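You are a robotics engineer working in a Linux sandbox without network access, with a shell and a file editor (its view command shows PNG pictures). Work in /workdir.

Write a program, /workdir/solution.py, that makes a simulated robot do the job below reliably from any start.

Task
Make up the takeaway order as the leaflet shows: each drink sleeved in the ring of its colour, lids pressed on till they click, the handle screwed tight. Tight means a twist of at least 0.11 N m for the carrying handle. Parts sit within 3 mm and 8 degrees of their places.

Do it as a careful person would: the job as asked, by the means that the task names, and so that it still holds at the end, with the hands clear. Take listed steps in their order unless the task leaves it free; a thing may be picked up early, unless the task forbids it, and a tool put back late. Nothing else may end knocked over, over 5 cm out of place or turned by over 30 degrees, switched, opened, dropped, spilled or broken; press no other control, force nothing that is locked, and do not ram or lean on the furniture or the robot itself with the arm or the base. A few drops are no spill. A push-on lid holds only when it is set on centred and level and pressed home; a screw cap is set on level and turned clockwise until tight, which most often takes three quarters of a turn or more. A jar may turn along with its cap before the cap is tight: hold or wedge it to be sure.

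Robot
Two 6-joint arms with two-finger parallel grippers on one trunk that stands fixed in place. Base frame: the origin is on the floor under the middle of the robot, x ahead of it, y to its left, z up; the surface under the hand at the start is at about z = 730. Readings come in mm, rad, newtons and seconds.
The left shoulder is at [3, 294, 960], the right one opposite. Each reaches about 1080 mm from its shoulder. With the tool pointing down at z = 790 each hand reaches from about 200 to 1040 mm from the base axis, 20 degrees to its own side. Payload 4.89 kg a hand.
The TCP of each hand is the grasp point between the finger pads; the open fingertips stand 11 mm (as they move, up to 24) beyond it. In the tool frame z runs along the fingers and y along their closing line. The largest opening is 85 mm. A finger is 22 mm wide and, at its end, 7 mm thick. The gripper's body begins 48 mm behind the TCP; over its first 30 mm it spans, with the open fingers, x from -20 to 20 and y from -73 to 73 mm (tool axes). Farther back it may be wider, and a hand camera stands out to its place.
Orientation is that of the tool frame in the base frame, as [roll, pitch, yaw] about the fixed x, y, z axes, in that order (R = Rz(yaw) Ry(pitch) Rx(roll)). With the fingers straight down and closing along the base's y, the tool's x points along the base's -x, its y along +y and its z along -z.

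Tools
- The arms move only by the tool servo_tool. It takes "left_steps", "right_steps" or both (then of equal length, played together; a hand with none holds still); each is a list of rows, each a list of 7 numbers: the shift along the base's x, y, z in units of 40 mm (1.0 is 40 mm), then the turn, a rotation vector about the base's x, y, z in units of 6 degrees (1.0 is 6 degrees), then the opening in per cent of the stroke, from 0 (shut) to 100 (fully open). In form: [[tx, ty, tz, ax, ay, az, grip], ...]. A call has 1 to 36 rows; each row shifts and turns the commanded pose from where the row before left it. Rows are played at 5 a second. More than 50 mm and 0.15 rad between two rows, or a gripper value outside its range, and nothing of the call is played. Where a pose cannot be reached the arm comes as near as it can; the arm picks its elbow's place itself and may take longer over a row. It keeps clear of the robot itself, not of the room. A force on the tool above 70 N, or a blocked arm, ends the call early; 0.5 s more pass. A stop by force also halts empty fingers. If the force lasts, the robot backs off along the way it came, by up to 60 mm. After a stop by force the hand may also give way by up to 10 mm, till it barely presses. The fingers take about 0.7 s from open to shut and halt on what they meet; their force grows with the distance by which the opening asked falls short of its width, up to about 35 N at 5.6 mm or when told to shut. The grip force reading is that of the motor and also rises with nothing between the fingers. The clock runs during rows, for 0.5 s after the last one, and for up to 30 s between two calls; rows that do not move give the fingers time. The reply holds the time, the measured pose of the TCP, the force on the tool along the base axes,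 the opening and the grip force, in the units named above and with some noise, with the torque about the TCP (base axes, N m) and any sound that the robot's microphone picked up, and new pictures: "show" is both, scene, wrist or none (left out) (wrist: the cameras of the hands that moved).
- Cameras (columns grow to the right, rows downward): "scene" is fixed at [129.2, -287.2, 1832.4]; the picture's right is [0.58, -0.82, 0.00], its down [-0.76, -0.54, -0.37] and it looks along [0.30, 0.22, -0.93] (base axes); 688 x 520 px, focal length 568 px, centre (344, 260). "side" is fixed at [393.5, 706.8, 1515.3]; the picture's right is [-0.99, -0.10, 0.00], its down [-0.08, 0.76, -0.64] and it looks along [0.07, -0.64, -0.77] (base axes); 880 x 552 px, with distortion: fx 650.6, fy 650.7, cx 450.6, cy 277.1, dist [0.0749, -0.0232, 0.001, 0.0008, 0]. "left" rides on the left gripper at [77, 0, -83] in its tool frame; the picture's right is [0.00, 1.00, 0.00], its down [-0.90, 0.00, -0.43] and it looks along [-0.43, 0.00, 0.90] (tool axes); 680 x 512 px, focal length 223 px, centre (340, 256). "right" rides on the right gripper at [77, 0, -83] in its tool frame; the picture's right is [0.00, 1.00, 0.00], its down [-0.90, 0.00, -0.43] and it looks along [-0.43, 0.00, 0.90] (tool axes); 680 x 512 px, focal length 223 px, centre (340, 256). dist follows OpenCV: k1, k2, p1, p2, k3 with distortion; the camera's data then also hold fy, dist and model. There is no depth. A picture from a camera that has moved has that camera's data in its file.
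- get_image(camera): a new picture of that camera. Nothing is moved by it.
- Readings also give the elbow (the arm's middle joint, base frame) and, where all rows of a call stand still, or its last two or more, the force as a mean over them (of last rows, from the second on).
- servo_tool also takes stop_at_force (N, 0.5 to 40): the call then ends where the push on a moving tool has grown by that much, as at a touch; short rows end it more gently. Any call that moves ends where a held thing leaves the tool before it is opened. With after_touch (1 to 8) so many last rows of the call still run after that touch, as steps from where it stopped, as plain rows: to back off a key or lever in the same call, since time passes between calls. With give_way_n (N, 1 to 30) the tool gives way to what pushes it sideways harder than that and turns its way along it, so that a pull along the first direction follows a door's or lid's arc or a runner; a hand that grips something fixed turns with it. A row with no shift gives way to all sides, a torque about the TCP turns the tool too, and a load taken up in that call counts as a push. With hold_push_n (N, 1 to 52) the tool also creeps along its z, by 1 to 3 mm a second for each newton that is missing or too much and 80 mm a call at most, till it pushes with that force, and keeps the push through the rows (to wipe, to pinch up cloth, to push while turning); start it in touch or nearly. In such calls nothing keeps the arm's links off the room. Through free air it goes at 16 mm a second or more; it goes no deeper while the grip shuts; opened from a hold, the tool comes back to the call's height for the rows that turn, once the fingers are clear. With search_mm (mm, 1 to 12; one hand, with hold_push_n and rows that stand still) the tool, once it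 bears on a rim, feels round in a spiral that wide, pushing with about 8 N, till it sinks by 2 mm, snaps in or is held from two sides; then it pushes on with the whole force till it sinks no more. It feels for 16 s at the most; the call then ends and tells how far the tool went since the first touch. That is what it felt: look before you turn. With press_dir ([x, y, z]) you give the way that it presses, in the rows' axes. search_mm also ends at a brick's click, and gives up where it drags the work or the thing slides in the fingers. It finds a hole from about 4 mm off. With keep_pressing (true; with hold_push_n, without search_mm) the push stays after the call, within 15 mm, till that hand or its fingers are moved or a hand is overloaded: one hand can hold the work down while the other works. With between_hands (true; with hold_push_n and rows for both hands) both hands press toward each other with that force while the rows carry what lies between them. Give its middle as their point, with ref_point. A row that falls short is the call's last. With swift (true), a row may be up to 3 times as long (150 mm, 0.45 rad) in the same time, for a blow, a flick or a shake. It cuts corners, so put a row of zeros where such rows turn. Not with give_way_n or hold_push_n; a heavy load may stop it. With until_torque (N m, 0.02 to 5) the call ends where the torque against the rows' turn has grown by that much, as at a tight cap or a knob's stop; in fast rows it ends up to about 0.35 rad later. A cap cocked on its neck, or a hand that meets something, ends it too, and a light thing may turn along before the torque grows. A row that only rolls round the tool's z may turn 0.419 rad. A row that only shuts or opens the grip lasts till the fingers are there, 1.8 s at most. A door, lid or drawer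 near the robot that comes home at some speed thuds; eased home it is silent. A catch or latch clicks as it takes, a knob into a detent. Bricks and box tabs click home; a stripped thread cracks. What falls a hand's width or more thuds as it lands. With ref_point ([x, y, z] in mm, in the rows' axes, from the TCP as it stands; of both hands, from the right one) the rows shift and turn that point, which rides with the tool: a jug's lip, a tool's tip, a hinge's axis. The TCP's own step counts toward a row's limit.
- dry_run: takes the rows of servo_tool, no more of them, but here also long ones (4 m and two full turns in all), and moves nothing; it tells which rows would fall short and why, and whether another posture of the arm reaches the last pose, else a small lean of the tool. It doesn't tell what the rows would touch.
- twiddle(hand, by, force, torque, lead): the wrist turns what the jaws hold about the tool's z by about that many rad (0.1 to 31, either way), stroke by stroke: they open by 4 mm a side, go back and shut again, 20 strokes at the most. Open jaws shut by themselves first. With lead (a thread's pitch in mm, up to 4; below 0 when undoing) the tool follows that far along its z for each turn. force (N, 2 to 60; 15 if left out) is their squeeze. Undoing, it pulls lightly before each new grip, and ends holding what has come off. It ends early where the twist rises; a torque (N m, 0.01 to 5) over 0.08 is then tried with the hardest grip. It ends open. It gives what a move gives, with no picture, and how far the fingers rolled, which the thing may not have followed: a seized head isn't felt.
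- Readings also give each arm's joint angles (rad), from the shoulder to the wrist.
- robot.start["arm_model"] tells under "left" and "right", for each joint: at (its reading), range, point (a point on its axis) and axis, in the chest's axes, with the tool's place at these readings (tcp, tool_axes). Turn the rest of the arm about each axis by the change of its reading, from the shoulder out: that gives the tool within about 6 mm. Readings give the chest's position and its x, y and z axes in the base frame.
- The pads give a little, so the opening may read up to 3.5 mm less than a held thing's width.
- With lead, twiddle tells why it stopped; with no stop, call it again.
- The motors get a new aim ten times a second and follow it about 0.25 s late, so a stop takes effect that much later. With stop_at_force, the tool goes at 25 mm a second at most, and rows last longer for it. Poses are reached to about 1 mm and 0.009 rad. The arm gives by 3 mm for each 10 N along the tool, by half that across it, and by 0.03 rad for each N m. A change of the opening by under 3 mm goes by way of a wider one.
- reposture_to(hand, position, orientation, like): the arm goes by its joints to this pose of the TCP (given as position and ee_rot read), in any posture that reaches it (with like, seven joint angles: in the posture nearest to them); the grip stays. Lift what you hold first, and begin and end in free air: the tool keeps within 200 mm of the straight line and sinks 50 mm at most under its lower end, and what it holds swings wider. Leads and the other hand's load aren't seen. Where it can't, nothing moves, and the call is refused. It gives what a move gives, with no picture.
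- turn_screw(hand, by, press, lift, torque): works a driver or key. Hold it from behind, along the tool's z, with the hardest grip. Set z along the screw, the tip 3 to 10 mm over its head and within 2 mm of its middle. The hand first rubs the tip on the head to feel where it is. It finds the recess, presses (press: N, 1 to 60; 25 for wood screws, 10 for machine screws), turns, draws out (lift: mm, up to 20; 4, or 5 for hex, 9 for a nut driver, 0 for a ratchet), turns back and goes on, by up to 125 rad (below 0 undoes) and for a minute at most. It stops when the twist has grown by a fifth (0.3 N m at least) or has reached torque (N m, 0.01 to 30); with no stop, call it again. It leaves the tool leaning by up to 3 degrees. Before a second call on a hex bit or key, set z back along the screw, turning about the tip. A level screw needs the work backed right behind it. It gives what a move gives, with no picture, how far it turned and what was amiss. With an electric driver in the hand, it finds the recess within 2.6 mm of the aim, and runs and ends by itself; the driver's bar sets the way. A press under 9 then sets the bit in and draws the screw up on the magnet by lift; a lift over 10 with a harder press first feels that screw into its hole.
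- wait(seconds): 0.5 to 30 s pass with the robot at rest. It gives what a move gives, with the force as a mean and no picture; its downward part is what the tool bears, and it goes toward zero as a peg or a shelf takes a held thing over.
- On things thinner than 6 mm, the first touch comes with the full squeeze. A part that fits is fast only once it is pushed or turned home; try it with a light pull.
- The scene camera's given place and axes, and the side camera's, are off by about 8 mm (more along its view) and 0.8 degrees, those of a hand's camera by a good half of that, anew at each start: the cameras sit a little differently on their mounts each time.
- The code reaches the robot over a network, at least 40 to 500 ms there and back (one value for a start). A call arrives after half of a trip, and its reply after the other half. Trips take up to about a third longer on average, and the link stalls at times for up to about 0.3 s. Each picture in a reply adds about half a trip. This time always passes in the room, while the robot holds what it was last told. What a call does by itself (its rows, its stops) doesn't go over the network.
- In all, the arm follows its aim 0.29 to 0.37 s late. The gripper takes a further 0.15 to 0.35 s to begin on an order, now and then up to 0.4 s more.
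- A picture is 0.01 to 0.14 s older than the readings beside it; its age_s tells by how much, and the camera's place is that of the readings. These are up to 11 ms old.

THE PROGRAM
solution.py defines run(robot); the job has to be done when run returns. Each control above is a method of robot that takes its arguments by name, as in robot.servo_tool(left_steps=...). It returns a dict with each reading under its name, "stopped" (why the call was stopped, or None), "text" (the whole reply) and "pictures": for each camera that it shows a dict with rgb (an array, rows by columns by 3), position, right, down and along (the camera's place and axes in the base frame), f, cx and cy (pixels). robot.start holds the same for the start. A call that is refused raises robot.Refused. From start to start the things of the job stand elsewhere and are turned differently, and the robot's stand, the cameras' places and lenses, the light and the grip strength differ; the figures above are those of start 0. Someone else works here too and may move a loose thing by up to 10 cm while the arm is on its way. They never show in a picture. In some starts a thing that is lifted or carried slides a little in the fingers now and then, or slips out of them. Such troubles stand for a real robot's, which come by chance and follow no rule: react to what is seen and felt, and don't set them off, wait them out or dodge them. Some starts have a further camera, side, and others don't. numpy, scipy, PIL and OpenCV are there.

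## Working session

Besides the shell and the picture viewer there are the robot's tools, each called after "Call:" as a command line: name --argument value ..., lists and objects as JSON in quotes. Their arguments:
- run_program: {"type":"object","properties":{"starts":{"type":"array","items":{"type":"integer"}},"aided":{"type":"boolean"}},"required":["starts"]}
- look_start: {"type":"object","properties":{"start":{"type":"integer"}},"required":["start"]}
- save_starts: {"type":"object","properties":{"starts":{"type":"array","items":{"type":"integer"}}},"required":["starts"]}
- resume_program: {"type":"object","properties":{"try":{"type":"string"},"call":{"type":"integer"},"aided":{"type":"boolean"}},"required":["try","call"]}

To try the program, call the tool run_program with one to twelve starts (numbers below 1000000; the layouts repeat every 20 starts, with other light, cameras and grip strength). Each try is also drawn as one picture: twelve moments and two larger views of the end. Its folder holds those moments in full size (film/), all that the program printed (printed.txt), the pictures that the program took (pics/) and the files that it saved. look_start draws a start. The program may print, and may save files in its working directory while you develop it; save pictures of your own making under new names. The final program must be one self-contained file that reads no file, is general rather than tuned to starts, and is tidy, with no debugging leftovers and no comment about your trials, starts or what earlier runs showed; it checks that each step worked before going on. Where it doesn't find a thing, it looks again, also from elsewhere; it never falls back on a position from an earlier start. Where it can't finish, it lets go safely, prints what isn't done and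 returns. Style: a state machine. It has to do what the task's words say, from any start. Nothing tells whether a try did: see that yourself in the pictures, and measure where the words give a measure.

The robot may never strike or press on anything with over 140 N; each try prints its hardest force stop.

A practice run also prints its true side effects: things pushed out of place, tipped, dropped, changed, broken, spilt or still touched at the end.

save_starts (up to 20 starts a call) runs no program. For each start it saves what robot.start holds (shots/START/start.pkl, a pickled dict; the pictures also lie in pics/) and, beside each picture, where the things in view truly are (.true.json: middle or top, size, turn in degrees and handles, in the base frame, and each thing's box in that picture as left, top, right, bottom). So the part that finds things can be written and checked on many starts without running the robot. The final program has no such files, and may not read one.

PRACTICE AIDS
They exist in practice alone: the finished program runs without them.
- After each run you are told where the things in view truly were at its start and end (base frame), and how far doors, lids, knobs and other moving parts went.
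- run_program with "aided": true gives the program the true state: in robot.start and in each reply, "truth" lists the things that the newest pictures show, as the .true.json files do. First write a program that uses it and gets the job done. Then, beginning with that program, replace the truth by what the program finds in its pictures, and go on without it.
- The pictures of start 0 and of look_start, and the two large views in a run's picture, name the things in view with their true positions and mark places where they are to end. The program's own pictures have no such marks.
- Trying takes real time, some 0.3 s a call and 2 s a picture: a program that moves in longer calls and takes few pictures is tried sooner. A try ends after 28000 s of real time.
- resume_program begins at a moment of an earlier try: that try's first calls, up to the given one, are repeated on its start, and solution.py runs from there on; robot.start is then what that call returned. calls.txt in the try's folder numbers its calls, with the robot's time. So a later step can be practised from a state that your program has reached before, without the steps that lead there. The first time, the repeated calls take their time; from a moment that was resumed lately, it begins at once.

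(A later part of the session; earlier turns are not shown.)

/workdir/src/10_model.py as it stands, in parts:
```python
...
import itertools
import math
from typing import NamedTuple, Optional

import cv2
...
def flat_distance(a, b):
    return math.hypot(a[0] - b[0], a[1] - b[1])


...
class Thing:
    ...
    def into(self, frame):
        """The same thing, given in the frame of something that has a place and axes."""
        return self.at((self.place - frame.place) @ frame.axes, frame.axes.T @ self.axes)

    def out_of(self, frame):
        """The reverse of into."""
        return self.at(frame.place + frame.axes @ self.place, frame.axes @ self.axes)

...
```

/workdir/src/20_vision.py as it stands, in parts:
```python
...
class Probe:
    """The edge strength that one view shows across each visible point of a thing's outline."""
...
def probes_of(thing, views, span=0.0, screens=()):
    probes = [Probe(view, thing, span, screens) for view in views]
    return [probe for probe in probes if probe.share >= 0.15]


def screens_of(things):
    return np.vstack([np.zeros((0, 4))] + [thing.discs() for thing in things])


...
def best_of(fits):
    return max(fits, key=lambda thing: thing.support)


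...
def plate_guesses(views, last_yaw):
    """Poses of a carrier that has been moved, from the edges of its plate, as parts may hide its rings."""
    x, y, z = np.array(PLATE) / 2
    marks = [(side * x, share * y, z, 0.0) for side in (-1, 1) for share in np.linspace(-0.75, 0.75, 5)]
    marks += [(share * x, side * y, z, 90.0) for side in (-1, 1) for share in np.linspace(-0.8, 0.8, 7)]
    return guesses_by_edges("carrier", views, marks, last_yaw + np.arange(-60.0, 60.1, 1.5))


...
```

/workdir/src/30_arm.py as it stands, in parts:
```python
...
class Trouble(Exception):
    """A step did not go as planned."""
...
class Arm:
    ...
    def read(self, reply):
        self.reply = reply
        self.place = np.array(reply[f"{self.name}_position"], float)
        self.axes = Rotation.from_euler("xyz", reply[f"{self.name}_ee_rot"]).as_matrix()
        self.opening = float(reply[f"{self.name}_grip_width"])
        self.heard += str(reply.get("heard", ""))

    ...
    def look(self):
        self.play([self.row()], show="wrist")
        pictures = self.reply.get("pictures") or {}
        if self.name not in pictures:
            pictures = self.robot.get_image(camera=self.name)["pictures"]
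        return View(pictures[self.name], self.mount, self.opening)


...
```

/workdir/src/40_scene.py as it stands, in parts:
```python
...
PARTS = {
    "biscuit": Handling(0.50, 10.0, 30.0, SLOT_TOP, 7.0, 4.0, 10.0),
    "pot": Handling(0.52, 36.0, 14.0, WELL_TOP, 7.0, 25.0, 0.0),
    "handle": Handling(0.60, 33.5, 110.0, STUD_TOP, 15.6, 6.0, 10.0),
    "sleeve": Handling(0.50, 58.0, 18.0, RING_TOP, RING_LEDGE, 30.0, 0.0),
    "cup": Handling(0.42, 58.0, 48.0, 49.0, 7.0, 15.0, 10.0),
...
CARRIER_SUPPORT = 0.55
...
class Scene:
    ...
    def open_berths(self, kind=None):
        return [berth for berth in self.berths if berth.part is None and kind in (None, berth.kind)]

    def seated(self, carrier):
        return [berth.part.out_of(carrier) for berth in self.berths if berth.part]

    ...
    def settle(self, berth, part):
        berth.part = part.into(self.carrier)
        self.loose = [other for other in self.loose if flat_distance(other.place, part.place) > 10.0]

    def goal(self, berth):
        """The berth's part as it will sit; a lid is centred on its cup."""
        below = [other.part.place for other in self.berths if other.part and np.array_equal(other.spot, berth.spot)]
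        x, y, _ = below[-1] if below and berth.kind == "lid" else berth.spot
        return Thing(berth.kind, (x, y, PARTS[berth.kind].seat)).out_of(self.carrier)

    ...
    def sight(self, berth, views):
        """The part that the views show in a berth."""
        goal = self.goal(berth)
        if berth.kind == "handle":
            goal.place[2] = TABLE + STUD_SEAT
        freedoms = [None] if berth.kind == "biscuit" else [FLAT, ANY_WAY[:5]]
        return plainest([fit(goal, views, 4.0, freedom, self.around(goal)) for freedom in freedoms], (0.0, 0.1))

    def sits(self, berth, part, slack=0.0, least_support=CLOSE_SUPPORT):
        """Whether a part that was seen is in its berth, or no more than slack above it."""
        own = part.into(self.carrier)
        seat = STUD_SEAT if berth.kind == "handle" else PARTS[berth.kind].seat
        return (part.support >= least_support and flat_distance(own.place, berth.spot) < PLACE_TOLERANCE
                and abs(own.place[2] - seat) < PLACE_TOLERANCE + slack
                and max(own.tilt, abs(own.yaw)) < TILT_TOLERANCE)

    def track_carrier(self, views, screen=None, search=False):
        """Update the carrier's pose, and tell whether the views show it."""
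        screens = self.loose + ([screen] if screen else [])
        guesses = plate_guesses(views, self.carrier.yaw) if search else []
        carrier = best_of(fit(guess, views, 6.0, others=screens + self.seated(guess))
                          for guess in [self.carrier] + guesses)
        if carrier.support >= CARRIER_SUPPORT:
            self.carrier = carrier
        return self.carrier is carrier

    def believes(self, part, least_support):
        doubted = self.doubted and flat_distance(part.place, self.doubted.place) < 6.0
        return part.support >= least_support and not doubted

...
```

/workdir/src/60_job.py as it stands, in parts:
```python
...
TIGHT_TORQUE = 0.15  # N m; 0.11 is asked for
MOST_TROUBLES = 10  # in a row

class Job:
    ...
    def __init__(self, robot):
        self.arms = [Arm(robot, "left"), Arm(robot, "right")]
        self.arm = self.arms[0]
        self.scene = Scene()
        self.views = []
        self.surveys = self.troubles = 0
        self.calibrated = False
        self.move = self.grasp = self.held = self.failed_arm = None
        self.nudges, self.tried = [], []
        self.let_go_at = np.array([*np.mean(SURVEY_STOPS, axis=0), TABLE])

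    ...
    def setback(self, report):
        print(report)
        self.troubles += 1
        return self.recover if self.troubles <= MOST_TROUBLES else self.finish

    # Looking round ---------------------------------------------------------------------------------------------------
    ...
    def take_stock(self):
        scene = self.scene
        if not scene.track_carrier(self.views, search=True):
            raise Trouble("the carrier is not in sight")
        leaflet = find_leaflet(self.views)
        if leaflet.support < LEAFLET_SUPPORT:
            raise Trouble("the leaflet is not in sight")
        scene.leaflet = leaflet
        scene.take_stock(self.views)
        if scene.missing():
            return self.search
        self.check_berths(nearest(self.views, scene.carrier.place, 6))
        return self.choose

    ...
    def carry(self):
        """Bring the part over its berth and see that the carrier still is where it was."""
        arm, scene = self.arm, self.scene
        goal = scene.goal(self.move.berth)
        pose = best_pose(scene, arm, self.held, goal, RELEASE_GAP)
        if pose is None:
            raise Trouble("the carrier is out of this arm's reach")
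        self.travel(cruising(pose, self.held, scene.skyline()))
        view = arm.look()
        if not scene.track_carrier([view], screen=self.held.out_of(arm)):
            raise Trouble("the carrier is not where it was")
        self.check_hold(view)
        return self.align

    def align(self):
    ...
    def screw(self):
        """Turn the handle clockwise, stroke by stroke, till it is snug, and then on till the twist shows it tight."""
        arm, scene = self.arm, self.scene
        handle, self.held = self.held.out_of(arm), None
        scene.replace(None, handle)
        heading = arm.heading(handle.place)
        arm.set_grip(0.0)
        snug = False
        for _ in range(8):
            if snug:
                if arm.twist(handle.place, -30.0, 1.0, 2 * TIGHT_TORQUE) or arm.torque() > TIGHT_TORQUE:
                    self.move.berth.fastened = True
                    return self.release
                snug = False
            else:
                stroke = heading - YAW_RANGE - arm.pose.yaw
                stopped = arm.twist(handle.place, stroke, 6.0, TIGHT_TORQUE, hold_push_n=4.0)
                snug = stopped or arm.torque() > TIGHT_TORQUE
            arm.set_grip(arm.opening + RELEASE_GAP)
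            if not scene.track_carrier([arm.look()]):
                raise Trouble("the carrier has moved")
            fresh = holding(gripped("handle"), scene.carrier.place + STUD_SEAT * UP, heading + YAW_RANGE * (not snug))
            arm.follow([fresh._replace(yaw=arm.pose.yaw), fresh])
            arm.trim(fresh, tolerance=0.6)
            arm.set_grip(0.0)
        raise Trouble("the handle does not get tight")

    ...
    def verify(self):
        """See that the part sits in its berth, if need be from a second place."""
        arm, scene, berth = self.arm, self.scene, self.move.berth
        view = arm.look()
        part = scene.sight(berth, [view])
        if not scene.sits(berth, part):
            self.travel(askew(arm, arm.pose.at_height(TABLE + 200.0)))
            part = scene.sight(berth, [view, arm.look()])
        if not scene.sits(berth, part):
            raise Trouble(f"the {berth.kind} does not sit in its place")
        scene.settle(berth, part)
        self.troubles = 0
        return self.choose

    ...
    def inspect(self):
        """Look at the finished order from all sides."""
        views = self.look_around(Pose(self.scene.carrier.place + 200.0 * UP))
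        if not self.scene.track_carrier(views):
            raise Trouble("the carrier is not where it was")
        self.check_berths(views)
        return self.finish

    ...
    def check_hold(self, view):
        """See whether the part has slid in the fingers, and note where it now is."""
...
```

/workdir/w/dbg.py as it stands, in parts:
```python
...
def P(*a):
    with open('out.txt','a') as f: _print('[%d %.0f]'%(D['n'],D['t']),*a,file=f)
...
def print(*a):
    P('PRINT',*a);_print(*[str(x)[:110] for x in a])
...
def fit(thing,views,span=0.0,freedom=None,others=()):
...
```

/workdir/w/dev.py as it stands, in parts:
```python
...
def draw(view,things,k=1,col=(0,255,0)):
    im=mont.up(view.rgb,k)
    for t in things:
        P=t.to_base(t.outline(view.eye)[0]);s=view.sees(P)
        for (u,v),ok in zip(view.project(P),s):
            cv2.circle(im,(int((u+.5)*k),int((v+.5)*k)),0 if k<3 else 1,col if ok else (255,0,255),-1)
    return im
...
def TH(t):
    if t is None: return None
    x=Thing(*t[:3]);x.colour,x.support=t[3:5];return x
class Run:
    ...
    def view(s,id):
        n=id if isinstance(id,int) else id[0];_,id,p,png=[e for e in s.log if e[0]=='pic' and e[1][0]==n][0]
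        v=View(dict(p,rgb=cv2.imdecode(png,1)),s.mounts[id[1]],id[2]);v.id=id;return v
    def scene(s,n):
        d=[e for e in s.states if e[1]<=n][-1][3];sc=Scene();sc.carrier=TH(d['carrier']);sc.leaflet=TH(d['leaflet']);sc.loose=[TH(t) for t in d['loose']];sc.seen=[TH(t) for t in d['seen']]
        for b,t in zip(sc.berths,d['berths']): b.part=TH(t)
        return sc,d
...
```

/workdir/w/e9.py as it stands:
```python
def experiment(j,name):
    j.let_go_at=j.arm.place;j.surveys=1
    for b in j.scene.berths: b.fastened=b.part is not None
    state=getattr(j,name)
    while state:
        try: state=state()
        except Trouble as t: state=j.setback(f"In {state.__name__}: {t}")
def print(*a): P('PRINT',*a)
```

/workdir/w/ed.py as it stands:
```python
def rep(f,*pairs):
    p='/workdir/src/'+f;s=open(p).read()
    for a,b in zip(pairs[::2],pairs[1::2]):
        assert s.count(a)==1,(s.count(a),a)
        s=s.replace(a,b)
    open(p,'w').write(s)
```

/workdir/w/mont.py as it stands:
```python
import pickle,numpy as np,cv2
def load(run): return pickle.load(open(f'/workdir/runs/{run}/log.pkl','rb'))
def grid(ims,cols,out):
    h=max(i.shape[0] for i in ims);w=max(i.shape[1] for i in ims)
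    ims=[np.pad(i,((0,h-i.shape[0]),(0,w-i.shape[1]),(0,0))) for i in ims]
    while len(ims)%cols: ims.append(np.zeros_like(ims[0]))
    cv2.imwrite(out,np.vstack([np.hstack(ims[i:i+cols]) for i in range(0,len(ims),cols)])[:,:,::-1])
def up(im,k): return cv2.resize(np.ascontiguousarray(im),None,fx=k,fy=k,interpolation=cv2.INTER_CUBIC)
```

View /workdir/w/end_028.png

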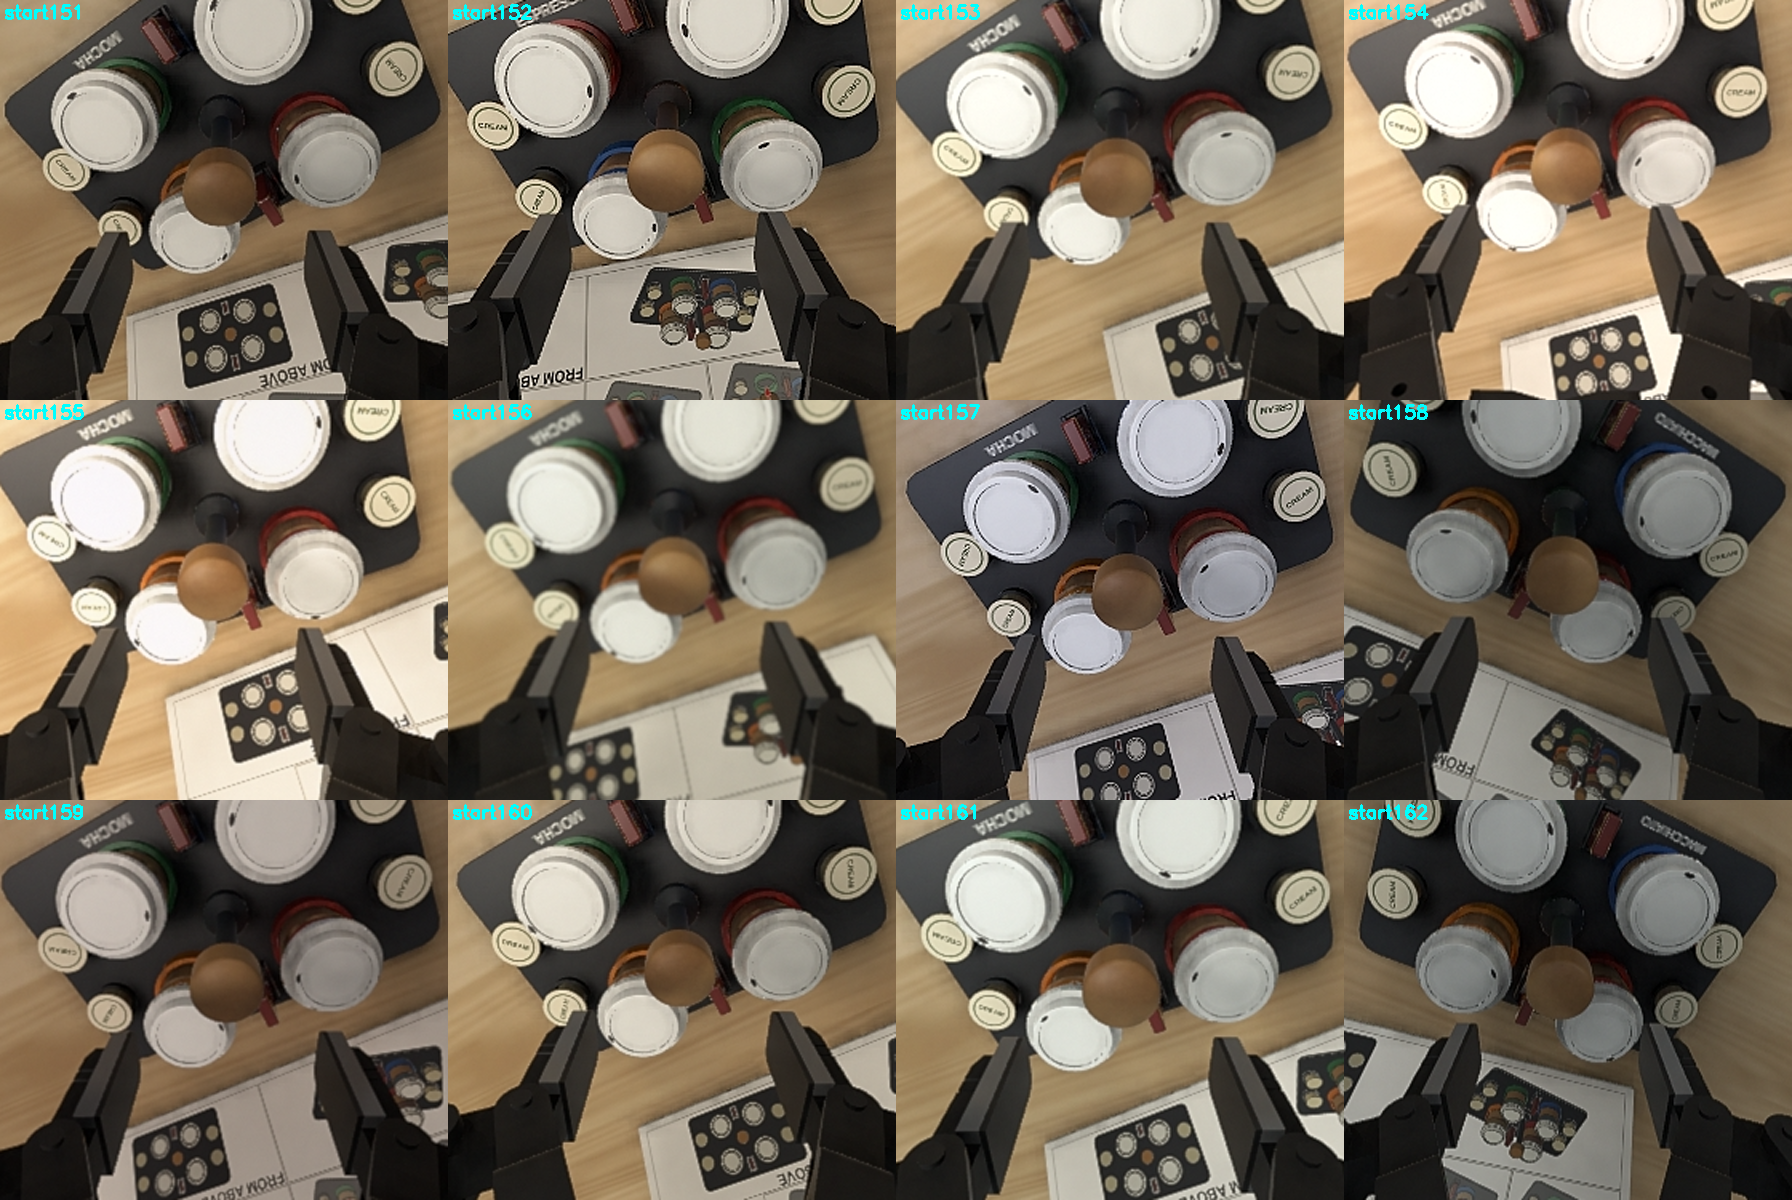

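```bash
cd /workdir/w; cat > t40.py <<'EOF'
from dev import *
R=Run('028_start160');sc,d=R.scene(149);v=R.view(149)
e=[e for e in R.fits if e[1]==149][0]
print('share',Probe(v,sc.carrier,0,screens_of([TH(o) for o in e[6]])).share)
mont.grid([draw(v,[sc.carrier])],1,'a.png')
import collections
c=collections.Counter();sh=[]
for r in sorted(glob.glob('/workdir/runs/02[78]_*')):
    R=Run(r.split('/')[-1]);k=None
    for e in R.log:
        if e[0]=='state' and e[3]['move']: k=e[3]['move'][0][0];st=e[2]
        if e[0]=='call' and 'search_mm' in e[2]: c[k,r[-3:]]+=1
        if e[0]=='fit' and e[2]=='track_carrier' and len(e[3])==1 and k in('pot','biscuit') and st=='align':
            sh.append((round(Probe(R.view(e[3][0]),TH(e[4]),0,screens_of([TH(o) for o in e[6]])).share,2),round(flat_distance(e[4][1],e[5][1]),1),round(e[5][4],2),k,r[-3:]))
print(dict(c));print([tuple(map(str,s)) for s in sorted(sh)[:14]])
EOF
python3 t40.py; grep "^\[\(4[0-9]\|5[0-9]\|8[0-9]\) " ../runs/028_start156/out.txt | grep -v "leaflet\|cup\[" | sed 's/  */ /g' | cut -c1-140 | uniq| head -48; grep "^\[111 .*track" ../runs/028_start161/out.txt | head -1
```

```text
share 0.14533333333333334
{('biscuit', '125'): 1, ('biscuit', '140'): 1, ('cup', '140'): 2, ('biscuit', '141'): 1, ('biscuit', '144'): 1, ('biscuit', '145'): 1, ('cup', '145'): 1, ('biscuit', '146'): 1, ('biscuit', '147'): 1, ('biscuit', '148'): 1, ('biscuit', '149'): 1, ('cup', '149'): 1, ('biscuit', '153'): 1, ('biscuit', '154'): 1, ('biscuit', '155'): 1, ('biscuit', '156'): 1, ('biscuit', '158'): 1, ('biscuit', '160'): 1, ('biscuit', '161'): 1, ('cup', '161'): 2}
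[('0.15', '0.0', '0.0', 'pot', '160'), ('0.17', '0.2', '1.0', 'pot', '160'), ('0.18', '0.1', '0.99', 'pot', '146'), ('0.19', '0.4', '0.96', 'pot', '154'), ('0.2', '0.2', '0.99', 'pot', '160'), ('0.2', '0.4', '0.99', 'pot', '145'), ('0.21', '0.0', '0.93', 'pot', '143'), ('0.23', '0.0', '0.95', 'pot', '160'), ('0.24', '0.1', '0.96', 'pot', '140'), ('0.24', '0.6', '0.96', 'pot', '144'), ('0.24', '0.8', '0.97', 'pot', '158'), ('0.25', '0.1', '0.99', 'pot', '162'), ('0.25', '0.3', '0.98', 'pot', '154'), ('0.26', '0.2', '0.98', 'pot', '143')]
[41 111] approach biscuit [356.6 10. 735. ] yaw 87.0 tilt 0.0 sup 0.87 d [-0.2 0.6 0. ] w 28.5
[41 111] approach done [356.1 8.5 836.1] yaw -3 pitch 0 w 28.5 0.1 
[45 118] take done [357.8 11.1 818.3] yaw -3 pitch -0 w 9.8 18.5 foot 34.9
[45 118] plan yaw -1 pitch 0 room 12.7 reach 324
[47 122] track_carrier carrier [566.2 -3.5 730. ] yaw -90.7 tilt 0.0 sup 1.00 d [0.2 0.2 0. ] w 9.8
[47 122] check_hold biscuit [494. -4.5 876.2] yaw 89.0 tilt 0.3 sup 0.72 d [ 0.3 0.3 -0. ] w 9.8
[47 122] check_hold biscuit [494.3 -4.5 875.7] yaw 89.0 tilt 0.3 sup 0.72 d [-0. 0.3 0.5] w 9.8
[47 122] carry done [493.9 -4.5 929.6] yaw -1 pitch 0 w 9.8 18.4 foot 146.2
[49 125] track_carrier carrier [566.2 -3.7 730. ] yaw -90.7 tilt 0.0 sup 0.99 d [ 0. -0.2 0. ] w 9.8
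[49 125] check_hold biscuit [496.4 -2.7 768.8] yaw 89.0 tilt 0.2 sup 0.51 d [-0.1 0. 0. ] w 9.8
[49 125] check_hold biscuit [496.3 -2.3 771.3] yaw 89.0 tilt 0.2 sup 0.81 d [-0. 0.4 -2.4] w 9.8
[54 131] align done [496.5 -3.4 804.4] yaw -1 pitch -0 w 9.8 18.3 foot 23.5
[55 132] stop row 5 (right hand): touch; [495.9 -3.2 803.5] [0.0, -0.4, 0.2] [0.0, -0.01, -0.01] 9.8
[57 153] stop row 3 (right hand): touch; [498.3 -3.3 790.2] [0.8, -0.3, 1.2] [0.04, -0.05, -0.01] 9.8
[57 153] insert done [498.3 -3.3 790.2] yaw -1 pitch -0 w 9.8 18.1 foot 9.2
[59 156] release done [498.3 -4. 834.7] yaw -1 pitch -0 w 18.0 0.2 
[83 197] survey done [ 400.9 -449.3 1028.5] yaw 25 pitch -0 w 85.2 0.1 
[83 197] track_carrier carrier [569.2 -4.7 730. ] yaw -90.8 tilt 0.0 sup 0.94 d [ 3. -0.9 0. ] w 85.2
[83 197] track_carrier carrier [569.2 -4.7 730. ] yaw -90.8 tilt 0.0 sup 0.94 d [-0.8 1.3 0. ] w 85.2
[83 197] sight biscuit [636.9 -8.5 737. ] yaw -94.4 tilt 0.0 sup 0.23 d [ 2.9 -2.2 7. ] w 85.2
[83 197] sight biscuit [498.7 -3.6 737. ] yaw -91.1 tilt 0.0 sup 0.75 d [-0.1 -0.5 7. ] w 85.2
[83 197] take_stock done [ 400.9 -449.3 1028.5] yaw 25 pitch -0 w 85.2 0.1 
[84 211] ===== right biscuit [360.4 89.4 735. ] yaw 86.6 tilt 0.0 sup 0.84 -> biscuit in slot 1 None
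[84 211] plan yaw -3 pitch -0 room 63.1 reach 336
[88 221] approach biscuit [360. 90. 735.] yaw 89.3 tilt 0.0 sup 0.83 d [-0.4 0.7 0. ] w 28.2
[88 221] approach done [360.2 91.9 835. ] yaw -3 pitch -0 w 28.2 0.1 
[111 244]    track_carrier carrier [657.8  26.1 730. ] yaw -90.6 tilt 0.0 sup 0.96 d [-2.2  1.   0. ] w 85.2
```

View /workdir/w/a.png

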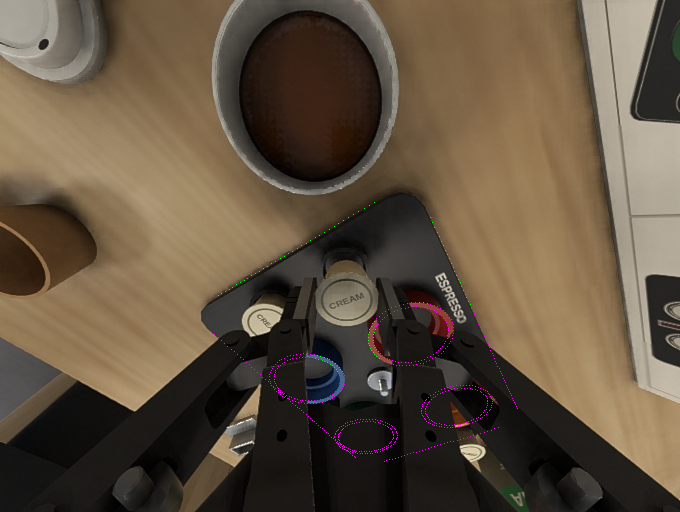

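```bash
cd /workdir/w && cat > p.py <<'EOF'
from ed import rep
s=open('/workdir/src/40_scene.py').read()
rep('40_scene.py',s[s.index('    def track_carrier'):s.index('    def believes')],
'''    def track_carrier(self, views, screens=(), search=False):
        """Update the carrier's pose, unless the hand and the parts hide nearly all of it."""
        screens = [*screens, *self.loose]
        guesses = [self.carrier] + (plate_guesses(views, self.carrier.yaw) if search else [])
        carrier = best_of(fit(guess, views, 6.0, others=screens + self.seated(guess)) for guess in guesses)
        if carrier.support >= CARRIER_SUPPORT:
            self.carrier = carrier
        elif probes_of(carrier, views, screens=screens_of(screens + self.seated(carrier))):
            raise Trouble("the carrier is not where it was")

''')
rep('60_job.py',
'''        if not scene.track_carrier(self.views, search=True):
            raise Trouble("the carrier is not in sight")
''','''        scene.track_carrier(self.views, search=True)
''',
'''        view = arm.look()
        if not scene.track_carrier([view], screen=self.held.out_of(arm)):
            raise Trouble("the carrier is not where it was")
        self.check_hold(view)
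        return self.align
''','''        view = arm.look()
        scene.track_carrier([view], [self.held.out_of(arm)])
        self.check_hold(view)
        return self.align
''',
'''        if not scene.track_carrier([view], screen=self.held.out_of(arm)):
            raise Trouble("the carrier is not where it was")
''','''        scene.track_carrier([view], [self.held.out_of(arm)])
''',
'''            if not scene.track_carrier([arm.look()]):
                raise Trouble("the carrier has moved")
''','''            scene.track_carrier([arm.look()])
''',
'''        view = arm.look()
        part = scene.sight(berth, [view])
''','''        view = arm.look()
        scene.track_carrier([view], [scene.goal(berth)])
        part = scene.sight(berth, [view])
''',
'''        if not self.scene.track_carrier(views):
            raise Trouble("the carrier is not where it was")
''','''        self.scene.track_carrier(views)
''')
EOF
python3 p.py; cat > t41.py <<'EOF'
import os;os.environ['OMP_NUM_THREADS']=os.environ['OPENBLAS_NUM_THREADS']='1'
from dev import *
cv2.setNumThreads(1)
def one(r):
    R=Run(r.split('/')[-1]);out=[]
    for e in R.states:
        if e[2]!='verify': continue
        sc,d=R.scene(e[1]);b=sc.berths[d['move'][1]];v=R.view(e[1]+1);c=sc.carrier
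        p0=sc.sight(b,[v]);d0=flat_distance(p0.into(c).place,b.spot);s0=sc.sits(b,p0)
        sc.track_carrier([v],[sc.goal(b)]);p=sc.sight(b,[v])
        out.append((b.kind,sc.carrier.support,flat_distance(c.place,sc.carrier.place),d0,flat_distance(p.into(sc.carrier).place,b.spot),p.support,s0,sc.sits(b,p)))
    return out
import multiprocessing as mp
with mp.Pool(2) as P: O=sum(P.map(one,sorted(glob.glob('/workdir/runs/02[78]_*')),1),[])
for k in PARTS:
    A=np.array([o[1:] for o in O if o[0]==k],float);print(k,len(A),'min',A.min(0)[[0,4]],'max',A.max(0)[1:4],'mean',A.mean(0))
EOF
python3 t41.py; awk '/=====/{k=$0;n=0} /align done/{n++; if(n==2) print k}' ../runs/028_start156/out.txt;  awk '/=====/{f=($5=="handle"||$5=="lid")} f&&/=====|align done|stop|insert done|press done|heard/{print}' ../runs/028_start156/out.txt | sed 's/  */ /g' | cut -c1-130
```

```text
biscuit 46 min [0.96 0.58] max [3.2  3.81 1.84] mean [0.98 0.5  1.24 0.95 0.74 0.91 0.96]
pot 96 min [0.92 0.9 ] max [0.74 1.33 1.02] mean [0.96 0.27 0.64 0.59 0.98 1.   1.  ]
handle 24 min [0.95 0.71] max [1.52 1.69 1.71] mean [0.97 0.39 0.66 0.46 0.81 1.   1.  ]
sleeve 96 min [0.87 0.68] max [0.47 2.4  2.37] mean [0.94 0.19 0.83 0.79 0.95 1.   1.  ]
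cup 96 min [0.81 0.76] max [0.73 1.72 1.11] mean [0.9  0.19 0.67 0.62 0.84 1.   1.  ]
lid 96 min [0.81 0.64] max [0.56 2.57 2.6 ] mean [0.9  0.2  0.75 0.72 0.83 1.   1.  ]
[176 392] ===== right handle [ 447.7 -233.8  730. ] yaw 0.0 tilt 0.0 sup 0.97 -> handle screwed tight None
[423 910] ===== right lid [ 350.  -338.1  730. ] yaw 0.0 tilt 0.0 sup 0.86 -> lid at the orange ring None
[176 392] ===== right handle [ 447.7 -233.8 730. ] yaw 0.0 tilt 0.0 sup 0.97 -> handle screwed tight None
[188 413] align done [570.7 -4.3 889.5] yaw 27 pitch -0 w 33.4 27.0 foot 26.1
[189 415] stop row 6 (right hand): touch; [570.9 -3.9 885.3] [0.5, -1.2, -0.2] [-0.17, -0.03, -0.01] 33.4
[189 415] insert done [570.9 -3.9 885.3] yaw 27 pitch -0 w 33.4 27.1 foot 21.9
[195 421] align done [569.6 -4.5 890.6] yaw 27 pitch 0 w 33.4 27.3 foot 27.2
[196 423] stop row 7 (right hand): touch; [569.8 -4. 885.1] [1.8, -0.4, -0.3] [-0.05, -0.04, 0.02] 33.4
[196 423] insert done [569.8 -4. 885.1] yaw 27 pitch 0 w 33.4 27.1 foot 21.7
[200 427] align done [571.3 -3.7 890.4] yaw 27 pitch 0 w 33.4 27.3 foot 27.0
[201 430] stop row 13 (right hand): touch [571.1 -3.4 879.5] [0.0, 0.4, 0.0] [-0.03, -0.05, 0.02] 33.4
[201 430] insert done [571.1 -3.4 879.5] yaw 27 pitch 0 w 33.4 27.5 foot 16.1
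[247 551] stop row 5 (right hand): the torque grew by the amount asked; the commanded pos [571.4 -3.1 875.4] [0.3, 0.1, 0.1] [0.05
[254 567] stop row 13 (right hand): the torque grew by the amount asked; the commanded po [570.3 -2.2 875.6] [0.0, 0.0, -0.1] [0.0
[401 870] ===== right lid [404.9 -93.2 730. ] yaw 0.0 tilt 0.0 sup 0.85 -> lid at the green ring None
[410 888] stop row 17 (right hand): touch [405.7 -93.1 755.8] [1.1, 0.3, 0.0] [0.0, -0.03, 0.0] 56.8
[419 902] align done [521.4 -52.2 832.9] yaw 26 pitch 0 w 53.3 27.1 foot 76.1
[420 906] heard snap
[420 906] stop row 13 (right hand): touch [522. -51.7 825.8] [-0.3, -0.1, 0.8] [0.0, 0.0, -0.01] 53.3
[420 906] press done [522. -51.7 825.8] yaw 26 pitch -0 w 53.3 26.8 foot 69.0
[423 910] ===== right lid [ 350. -338.1 730. ] yaw 0.0 tilt 0.0 sup 0.86 -> lid at the orange ring None
[429 925] stop row 18 (right hand): touch [ 349.7 -336.7 755.3] [-0.5, 0.4, 0.8] [0.01, -0.04, 0.02] 57.8
[436 938] align done [617.1 -55. 832.8] yaw -13 pitch -0 w 53.3 26.4 foot 76.4
[437 941] stop row 11 (right hand): touch [616.4 -57.1 829.2] [-1.2, -0.6, 1.7] [0.04, -0.03, 0.02] 53.3
[438 944] stop row 10 (right hand): touch [616.8 -56.7 829.2] [0.7, -0.1, 2.5] [0.07, -0.05, -0.03] 53.3
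[438 944] press done [616.8 -56.7 829.2] yaw -13 pitch -0 w 53.3 27.0 foot 72.8
[443 949] align done [617.1 -55.5 831.7] yaw -13 pitch -0 w 53.3 26.8 foot 75.3
[444 952] heard snap
[444 952] stop row 12 (right hand): touch [617.5 -55.6 825.7] [-0.6, -0.7, 1.0] [-0.06, -0.03, -0.05] 53.3
[444 952] press done [617.5 -55.6 825.7] yaw -13 pitch -0 w 53.3 26.6 foot 69.3
[449 961] ===== left lid [470.8 367.5 730. ] yaw 0.0 tilt 0.0 sup 0.80 -> lid at the blue ring None
[456 976] stop row 17 (left hand): touch; [471.1 367.8 755.4] [0.5, -0.3, 0.4] [0.03, -0.02, 0.02] 57.7
[466 992] align done [524.6 51.3 832.2] yaw -25 pitch -0 w 52.6 26.5 foot 75.3
[467 995] heard snap
[467 995] stop row 12 (left hand): touch; [523.9 51.8 825.7] [0.0, -0.7, 1.0] [-0.04, 0.0, -0.01] 52.6
[467 995] press done [523.9 51.8 825.7] yaw -25 pitch -0 w 52.6 26.0 foot 68.8
[470 1000] ===== left lid [447.4 496.9 730. ] yaw 0.0 tilt 0.0 sup 0.82 -> lid at the red ring None
[477 1016] stop row 18 (left hand): touch; [447.8 497.7 755.4] [-0.5, 0.8, 0.0] [-0.01, -0.01, 0.0] 57.7
[487 1034] align done [620.6 48.9 832.9] yaw 8 pitch -0 w 52.9 26.8 foot 76.0
[488 1037] heard snap
[488 1037] stop row 13 (left hand): touch; [621.4 49.3 825.7] [-0.9, 0.8, 0.5] [0.09, 0.04, 0.0] 52.9
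[488 1037] press done [621.4 49.3 825.7] yaw 8 pitch -0 w 52.9 26.5 foot 68.8
```

```bash
cd /workdir/w && cat > p.py <<'EOF'
from ed import rep
rep('10_model.py','import math\nfrom typing','import math\nfrom collections import Counter\nfrom typing')
rep('60_job.py','MOST_TROUBLES = 10  # in a row','MOST_TROUBLES = 12  # at one stage of the job',
'''        self.surveys = self.troubles = 0
''','''        self.surveys = 0
        self.troubles = Counter()
''','''        self.troubles += 1
        return self.recover if self.troubles <= MOST_TROUBLES else self.finish
''','''        stage = len(self.scene.open_berths())
        self.troubles[stage] += 1
        return self.recover if self.troubles[stage] <= MOST_TROUBLES else self.finish
''','''        scene.settle(berth, part)
        self.troubles = 0
''','''        scene.settle(berth, part)
''')
EOF
python3 p.py; cat e4.py; grep -n troubles mkres.py e9.py; sh mk.sh w/e4.py
```

```text
_carry=Job.carry
DROP={'biscuit':.7,'pot':.5,'handle':.8,'sleeve':.35,'cup':.4,'lid':.4}
def carry(j):
    sc,arm,b=j.scene,j.arm,j.move.berth
    rng=D.setdefault('rng',np.random.default_rng(int(sc.carrier.place[0]*1000)));done=D.setdefault('dropped',{})
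    k=done.setdefault(b.kind,set());n=len(sc.open_berths(b.kind))
    if n in k or k.add(n) or rng.random()>DROP[b.kind]: return _carry(j)
    pose=best_pose(sc,arm,j.held,sc.goal(b),RELEASE_GAP)
    goal=cruising(pose,j.held,sc.skyline());start=arm.pose.at_height(goal.place[2])
    rows=arm.rows([start,sc.before_leaflet(start),sc.before_leaflet(goal),goal],STEADY)+[arm.row()]*3
    k=int(rng.integers(1,len(rows)-3))
    arm.grip=arm.opening+4
    for r in rows[k:]: r[6]=arm.row()[6]
    arm.play(rows[:k+5]);j.held=None
    raise Trouble('DROP %s %d/%d %s'%(b.kind,k,len(rows)-3,arm.place.astype(int)))
Job.carry=carry
def print(*a): P('PRINT',*a)
```

Call:
run_program --starts '[171,172,174,175,176,177]'

```text
start 171: the program ran to its end; ended at 2042 s after 570 calls; force stops 0; side effects: order biscuit on the floor; picture: runs/029_start171/film.png
truly, at the start (base frame, mm): cup carrier middle [741.0, -16.0, 742.0], turned -81.0 degrees; cup sleeve middle [689.0, 234.0, 747.0], turned -64.0 degrees; espresso cup middle [945.0, -348.0, 763.0], turned -103.0 degrees; cream pot middle [552.0, 16.0, 742.0], turned 93.0 degrees; cup sleeve middle [651.0, -355.0, 747.0], turned -130.0 degrees; decaf cup middle [862.0, 280.0, 763.0], turned -79.0 degrees; cream pot middle [545.0, -287.0, 742.0], turned 129.0 degrees; cup sleeve middle [766.0, 378.0, 747.0], turned 160.0 degrees; macchiato cup middle [646.0, 505.0, 763.0], turned -94.0 degrees; cream pot middle [506.0, 285.0, 742.0], turned -47.0 degrees; cup sleeve middle [618.0, -519.0, 747.0], turned 3.0 degrees; mocha cup middle [787.0, -317.0, 763.0], turned 14.0 degrees; cream pot middle [797.0, -435.0, 742.0], turned -100.0 degrees; wrapped biscuit middle [485.0, -7.0, 761.0], turned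 -86.0 degrees; wrapped biscuit middle [490.0, -87.0, 761.0], turned -86.0 degrees; sip lid middle [500.0, 176.0, 738.0], turned -43.0 degrees
truly, at the end (base frame, mm): cup carrier middle [782.0, 58.0, 742.0], turned -82.0 degrees; cup sleeve middle [689.0, 234.0, 747.0], turned -64.0 degrees; espresso cup middle [945.0, -348.0, 763.0], turned -103.0 degrees; cream pot middle [552.0, 16.0, 742.0], turned 93.0 degrees; cup sleeve middle [651.0, -355.0, 747.0], turned -130.0 degrees; decaf cup middle [862.0, 280.0, 763.0], turned -79.0 degrees; cream pot middle [545.0, -287.0, 742.0], turned 129.0 degrees; cup sleeve middle [766.0, 378.0, 747.0], turned 160.0 degrees; macchiato cup middle [646.0, 505.0, 763.0], turned -94.0 degrees; cream pot middle [506.0, 285.0, 742.0], turned -47.0 degrees; cup sleeve middle [618.0, -519.0, 747.0], turned 3.0 degrees; mocha cup middle [787.0, -317.0, 763.0], turned 14.0 degrees; cream pot middle [797.0, -435.0, 742.0], turned -100.0 degrees; wrapped biscuit middle [851.0, 68.0, 763.0], turned 98.0 degrees; wrapped biscuit middle [331.0, -242.0, 5.0], turned 0.0 degrees; sip lid middle [500.0, 176.0, 738.0], turned -43.0 degrees

start 172: the program ran to its end; ended at 1915 s after 642 calls; force stops 0; side effects: order cream on the floor; picture: runs/029_start172/film.png
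truly, at the start (base frame, mm): cup carrier middle [746.0, 126.0, 742.0], turned 97.0 degrees; cup sleeve middle [523.0, 158.0, 747.0], turned 121.0 degrees; espresso cup middle [750.0, -441.0, 763.0], turned -155.0 degrees; cream pot middle [581.0, 445.0, 742.0], turned 87.0 degrees; cup sleeve middle [810.0, -87.0, 747.0], turned -83.0 degrees; decaf cup middle [715.0, 382.0, 763.0], turned 76.0 degrees; cream pot middle [511.0, -403.0, 742.0], turned 72.0 degrees; cup sleeve middle [545.0, 553.0, 747.0], turned -73.0 degrees; macchiato cup middle [864.0, 419.0, 763.0], turned 49.0 degrees; cream pot middle [514.0, 400.0, 742.0], turned 0.0 degrees; cup sleeve middle [759.0, -345.0, 747.0], turned -107.0 degrees; mocha cup middle [625.0, -120.0, 763.0], turned -28.0 degrees; cream pot middle [539.0, -295.0, 742.0], turned -83.0 degrees; wrapped biscuit middle [530.0, 70.0, 761.0], turned -90.0 degrees; wrapped biscuit middle [530.0, -10.0, 761.0], turned -90.0 degrees; sip lid middle [603.0, 363.0, 738.0], turned -88.0 degrees
truly, at the end (base frame, mm): cup carrier middle [746.0, 126.0, 742.0], turned 97.0 degrees; cup sleeve middle [523.0, 158.0, 747.0], turned 121.0 degrees; espresso cup middle [750.0, -441.0, 763.0], turned -155.0 degrees; cream pot middle [764.0, 251.0, 749.0], turned -39.0 degrees; cup sleeve middle [810.0, -87.0, 747.0], turned -83.0 degrees; decaf cup middle [715.0, 382.0, 763.0], turned 76.0 degrees; cream pot middle [143.0, -330.0, 12.0], turned 108.0 degrees; cup sleeve middle [545.0, 553.0, 747.0], turned -73.0 degrees; macchiato cup middle [864.0, 419.0, 763.0], turned 49.0 degrees; cream pot middle [701.0, 243.0, 749.0], turned 91.0 degrees; cup sleeve middle [759.0, -345.0, 747.0], turned -107.0 degrees; mocha cup middle [625.0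, -120.0, 763.0], turned -28.0 degrees; cream pot middle [793.0, 8.0, 749.0], turned 4.0 degrees; wrapped biscuit middle [677.0, 117.0, 763.0], turned -83.0 degrees; wrapped biscuit middle [816.0, 135.0, 763.0], turned -83.0 degrees; sip lid middle [603.0, 363.0, 738.0], turned -88.0 degrees

start 174: the program ran to its end; ended at 2857 s after 1134 calls; force stops 0; side effects: none; picture: runs/029_start174/film.png
truly, at the start (base frame, mm): cup carrier middle [585.0, 78.0, 742.0], turned -91.0 degrees; cup sleeve middle [688.0, 527.0, 747.0], turned -66.0 degrees; espresso cup middle [765.0, -163.0, 763.0], turned -74.0 degrees; cream pot middle [625.0, 284.0, 742.0], turned 147.0 degrees; cup sleeve middle [521.0, -239.0, 747.0], turned 98.0 degrees; decaf cup middle [568.0, 427.0, 763.0], turned -177.0 degrees; cream pot middle [437.0, -369.0, 742.0], turned 83.0 degrees; cup sleeve middle [354.0, 311.0, 747.0], turned 43.0 degrees; macchiato cup middle [747.0, 353.0, 763.0], turned 12.0 degrees; cream pot middle [496.0, 598.0, 742.0], turned -97.0 degrees; cup sleeve middle [689.0, -402.0, 747.0], turned 55.0 degrees; mocha cup middle [603.0, -141.0, 763.0], turned -85.0 degrees; cream pot middle [729.0, -16.0, 742.0], turned 95.0 degrees; wrapped biscuit middle [426.0, 68.0, 761.0], turned -99.0 degrees; wrapped biscuit middle [414.0, -11.0, 761.0], turned -99.0 degrees; sip lid middle [537.0, 318.0, 738.0], turned -82.0 degrees
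truly, at the end (base frame, mm): cup carrier middle [585.0, 77.0, 742.0], turned -90.0 degrees; cup sleeve middle [633.0, 129.0, 762.0], turned 95.0 degrees; espresso cup middle [633.0, 129.0, 770.0], turned 0.0 degrees; cream pot middle [618.0, 198.0, 749.0], turned 93.0 degrees; cup sleeve middle [536.0, 25.0, 762.0], turned 114.0 degrees; decaf cup middle [634.0, 25.0, 770.0], turned 98.0 degrees; cream pot middle [552.0, -45.0, 749.0], turned 69.0 degrees; cup sleeve middle [538.0, 130.0, 762.0], turned 126.0 degrees; macchiato cup middle [537.0, 130.0, 770.0], turned 99.0 degrees; cream pot middle [554.0, 199.0, 749.0], turned 104.0 degrees; cup sleeve middle [633.0, 25.0, 762.0], turned -27.0 degrees; mocha cup middle [536.0, 25.0, 770.0], turned 38.0 degrees; cream pot middle [617.0, -45.0, 749.0], turned 134.0 degrees; wrapped biscuit middle [655.0, 77.0, 763.0], turned -90.0 degrees; wrapped biscuit middle [515.0, 78.0, 763.0], turned -90.0 degrees; sip lid middle [633.0, 129.0, 807.0], turned -66.0 degrees

start 175: the program ran to its end; ended at 4307 s after 1938 calls; force stops 0; side effects: none; picture: runs/029_start175/film.png
truly, at the start (base frame, mm): cup carrier middle [629.0, 20.0, 742.0], turned -93.0 degrees; cup sleeve middle [574.0, 374.0, 747.0], turned 59.0 degrees; espresso cup middle [414.0, -356.0, 763.0], turned -170.0 degrees; cream pot middle [451.0, 311.0, 742.0], turned 101.0 degrees; cup sleeve middle [662.0, -194.0, 747.0], turned 9.0 degrees; decaf cup middle [564.0, 274.0, 763.0], turned -20.0 degrees; cream pot middle [637.0, -303.0, 742.0], turned -66.0 degrees; cup sleeve middle [459.0, 528.0, 747.0], turned -22.0 degrees; macchiato cup middle [670.0, 253.0, 763.0], turned 56.0 degrees; cream pot middle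 [393.0, 229.0, 742.0], turned 173.0 degrees; cup sleeve middle [519.0, -240.0, 747.0], turned -129.0 degrees; mocha cup middle [425.0, -187.0, 763.0], turned -172.0 degrees; cream pot middle [825.0, -171.0, 742.0], turned 96.0 degrees; wrapped biscuit middle [433.0, 136.0, 761.0], turned -81.0 degrees; wrapped biscuit middle [446.0, 57.0, 761.0], turned -81.0 degrees; sip lid middle [585.0, 475.0, 738.0], turned 81.0 degrees
truly, at the end (base frame, mm): cup carrier middle [631.0, 21.0, 742.0], turned -94.0 degrees; cup sleeve middle [683.0, 69.0, 762.0], turned -84.0 degrees; espresso cup middle [683.0, 69.0, 770.0], turned 137.0 degrees; cream pot middle [671.0, 140.0, 749.0], turned -75.0 degrees; cup sleeve middle [676.0, -35.0, 762.0], turned 114.0 degrees; decaf cup middle [677.0, -35.0, 770.0], turned -89.0 degrees; cream pot middle [592.0, -98.0, 749.0], turned -113.0 degrees; cup sleeve middle [588.0, 76.0, 762.0], turned -7.0 degrees; macchiato cup middle [587.0, 76.0, 770.0], turned 149.0 degrees; cream pot middle [607.0, 145.0, 749.0], turned 169.0 degrees; cup sleeve middle [580.0, -29.0, 762.0], turned -96.0 degrees; mocha cup middle [581.0, -29.0, 770.0], turned 119.0 degrees; cream pot middle [655.0, -103.0, 749.0], turned -175.0 degrees; wrapped biscuit middle [562.0, 25.0, 763.0], turned -94.0 degrees; wrapped biscuit middle [701.0, 16.0, 763.0], turned 87.0 degrees; sip lid middle [683.0, 69.0, 807.0], turned 89.0 degrees

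start 176: the program ran to its end; ended at 2868 s after 1301 calls; force stops 0; side effects: none; picture: runs/029_start176/film.png
truly, at the start (base frame, mm): cup carrier middle [566.0, -4.0, 742.0], turned -91.0 degrees; cup sleeve middle [480.0, 203.0, 747.0], turned 82.0 degrees; espresso cup middle [629.0, -335.0, 763.0], turned 120.0 degrees; cream pot middle [587.0, 390.0, 742.0], turned 133.0 degrees; cup sleeve middle [760.0, -383.0, 747.0], turned -138.0 degrees; decaf cup middle [640.0, 254.0, 763.0], turned 13.0 degrees; cream pot middle [374.0, -503.0, 742.0], turned -160.0 degrees; cup sleeve middle [393.0, 213.0, 747.0], turned -94.0 degrees; macchiato cup middle [767.0, 233.0, 763.0], turned -104.0 degrees; cream pot middle [350.0, 293.0, 742.0], turned 111.0 degrees; cup sleeve middle [537.0, -510.0, 747.0], turned -4.0 degrees; mocha cup middle [457.0, -391.0, 763.0], turned -176.0 degrees; cream pot middle [309.0, -218.0, 742.0], turned -89.0 degrees; wrapped biscuit middle [361.0, 90.0, 761.0], turned -92.0 degrees; wrapped biscuit middle [357.0, 10.0, 761.0], turned -92.0 degrees; sip lid middle [448.0, 498.0, 738.0], turned 5.0 degrees
truly, at the end (base frame, mm): cup carrier middle [567.0, -5.0, 742.0], turned -91.0 degrees; cup sleeve middle [635.0, 224.0, 760.0], turned -174.0 degrees; espresso cup middle [635.0, 224.0, 763.0], turned -90.0 degrees; cream pot middle [601.0, 116.0, 749.0], turned -105.0 degrees; cup sleeve middle [614.0, -57.0, 762.0], turned 149.0 degrees; decaf cup middle [614.0, -57.0, 770.0], turned -69.0 degrees; cream pot middle [596.0, -127.0, 749.0], turned -80.0 degrees; cup sleeve middle [520.0, 48.0, 762.0], turned -172.0 degrees; macchiato cup middle [520.0, 49.0, 770.0], turned -12.0 degrees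; cream pot middle [537.0, 118.0, 749.0], turned -38.0 degrees; cup sleeve middle [518.0, -56.0, 762.0], turned 126.0 degrees; mocha cup middle [517.0, -56.0, 770.0], turned 104.0 degrees; cream pot middle [533.0, -126.0, 749.0], turned 0.0 degrees; wrapped biscuit middle [497.0, -3.0, 763.0], turned -91.0 degrees; wrapped biscuit middle [636.0, -5.0, 763.0], turned -91.0 degrees; sip lid middle [448.0, 498.0, 738.0], turned 5.0 degrees

start 177: the program ran to its end; ended at 2411 s after 1008 calls; force stops 0; side effects: none; picture: runs/029_start177/film.png
truly, at the start (base frame, mm): cup carrier middle [695.0, -20.0, 742.0], turned -90.0 degrees; cup sleeve middle [854.0, 429.0, 747.0], turned -59.0 degrees; espresso cup middle [715.0, -279.0, 763.0], turned -84.0 degrees; cream pot middle [519.0, 401.0, 742.0], turned -135.0 degrees; cup sleeve middle [681.0, -368.0, 747.0], turned -88.0 degrees; decaf cup middle [643.0, 471.0, 763.0], turned -45.0 degrees; cream pot middle [816.0, -248.0, 742.0], turned 52.0 degrees; cup sleeve middle [713.0, 243.0, 747.0], turned 108.0 degrees; macchiato cup middle [814.0, 306.0, 763.0], turned 171.0 degrees; cream pot middle [613.0, 344.0, 742.0], turned -153.0 degrees; cup sleeve middle [500.0, -494.0, 747.0], turned -10.0 degrees; mocha cup middle [448.0, -264.0, 763.0], turned -65.0 degrees; cream pot middle [543.0, -232.0, 742.0], turned -4.0 degrees; wrapped biscuit middle [513.0, 54.0, 761.0], turned -80.0 degrees; wrapped biscuit middle [527.0, -25.0, 761.0], turned -80.0 degrees; sip lid middle [615.0, 225.0, 738.0], turned -82.0 degrees
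truly, at the end (base frame, mm): cup carrier middle [694.0, -23.0, 742.0], turned -88.0 degrees; cup sleeve middle [854.0, 429.0, 747.0], turned -59.0 degrees; espresso cup middle [715.0, -279.0, 763.0], turned -84.0 degrees; cream pot middle [658.0, 98.0, 749.0], turned -104.0 degrees; cup sleeve middle [745.0, -73.0, 765.0], turned -59.0 degrees; decaf cup middle [643.0, 471.0, 763.0], turned -45.0 degrees; cream pot middle [730.0, -144.0, 749.0], turned -30.0 degrees; cup sleeve middle [713.0, 243.0, 747.0], turned 108.0 degrees; macchiato cup middle [814.0, 306.0, 763.0], turned 171.0 degrees; cream pot middle [722.0, 100.0, 749.0], turned 108.0 degrees; cup sleeve middle [500.0, -494.0, 747.0], turned -10.0 degrees; mocha cup middle [448.0, -264.0, 763.0], turned -65.0 degrees; cream pot middle [666.0, -146.0, 749.0], turned -50.0 degrees; wrapped biscuit middle [765.0, -21.0, 763.0], turned 92.0 degrees; wrapped biscuit middle [624.0, -26.0, 763.0], turned -88.0 degrees; sip lid middle [615.0, 225.0, 738.0], turned -82.0 degrees
```

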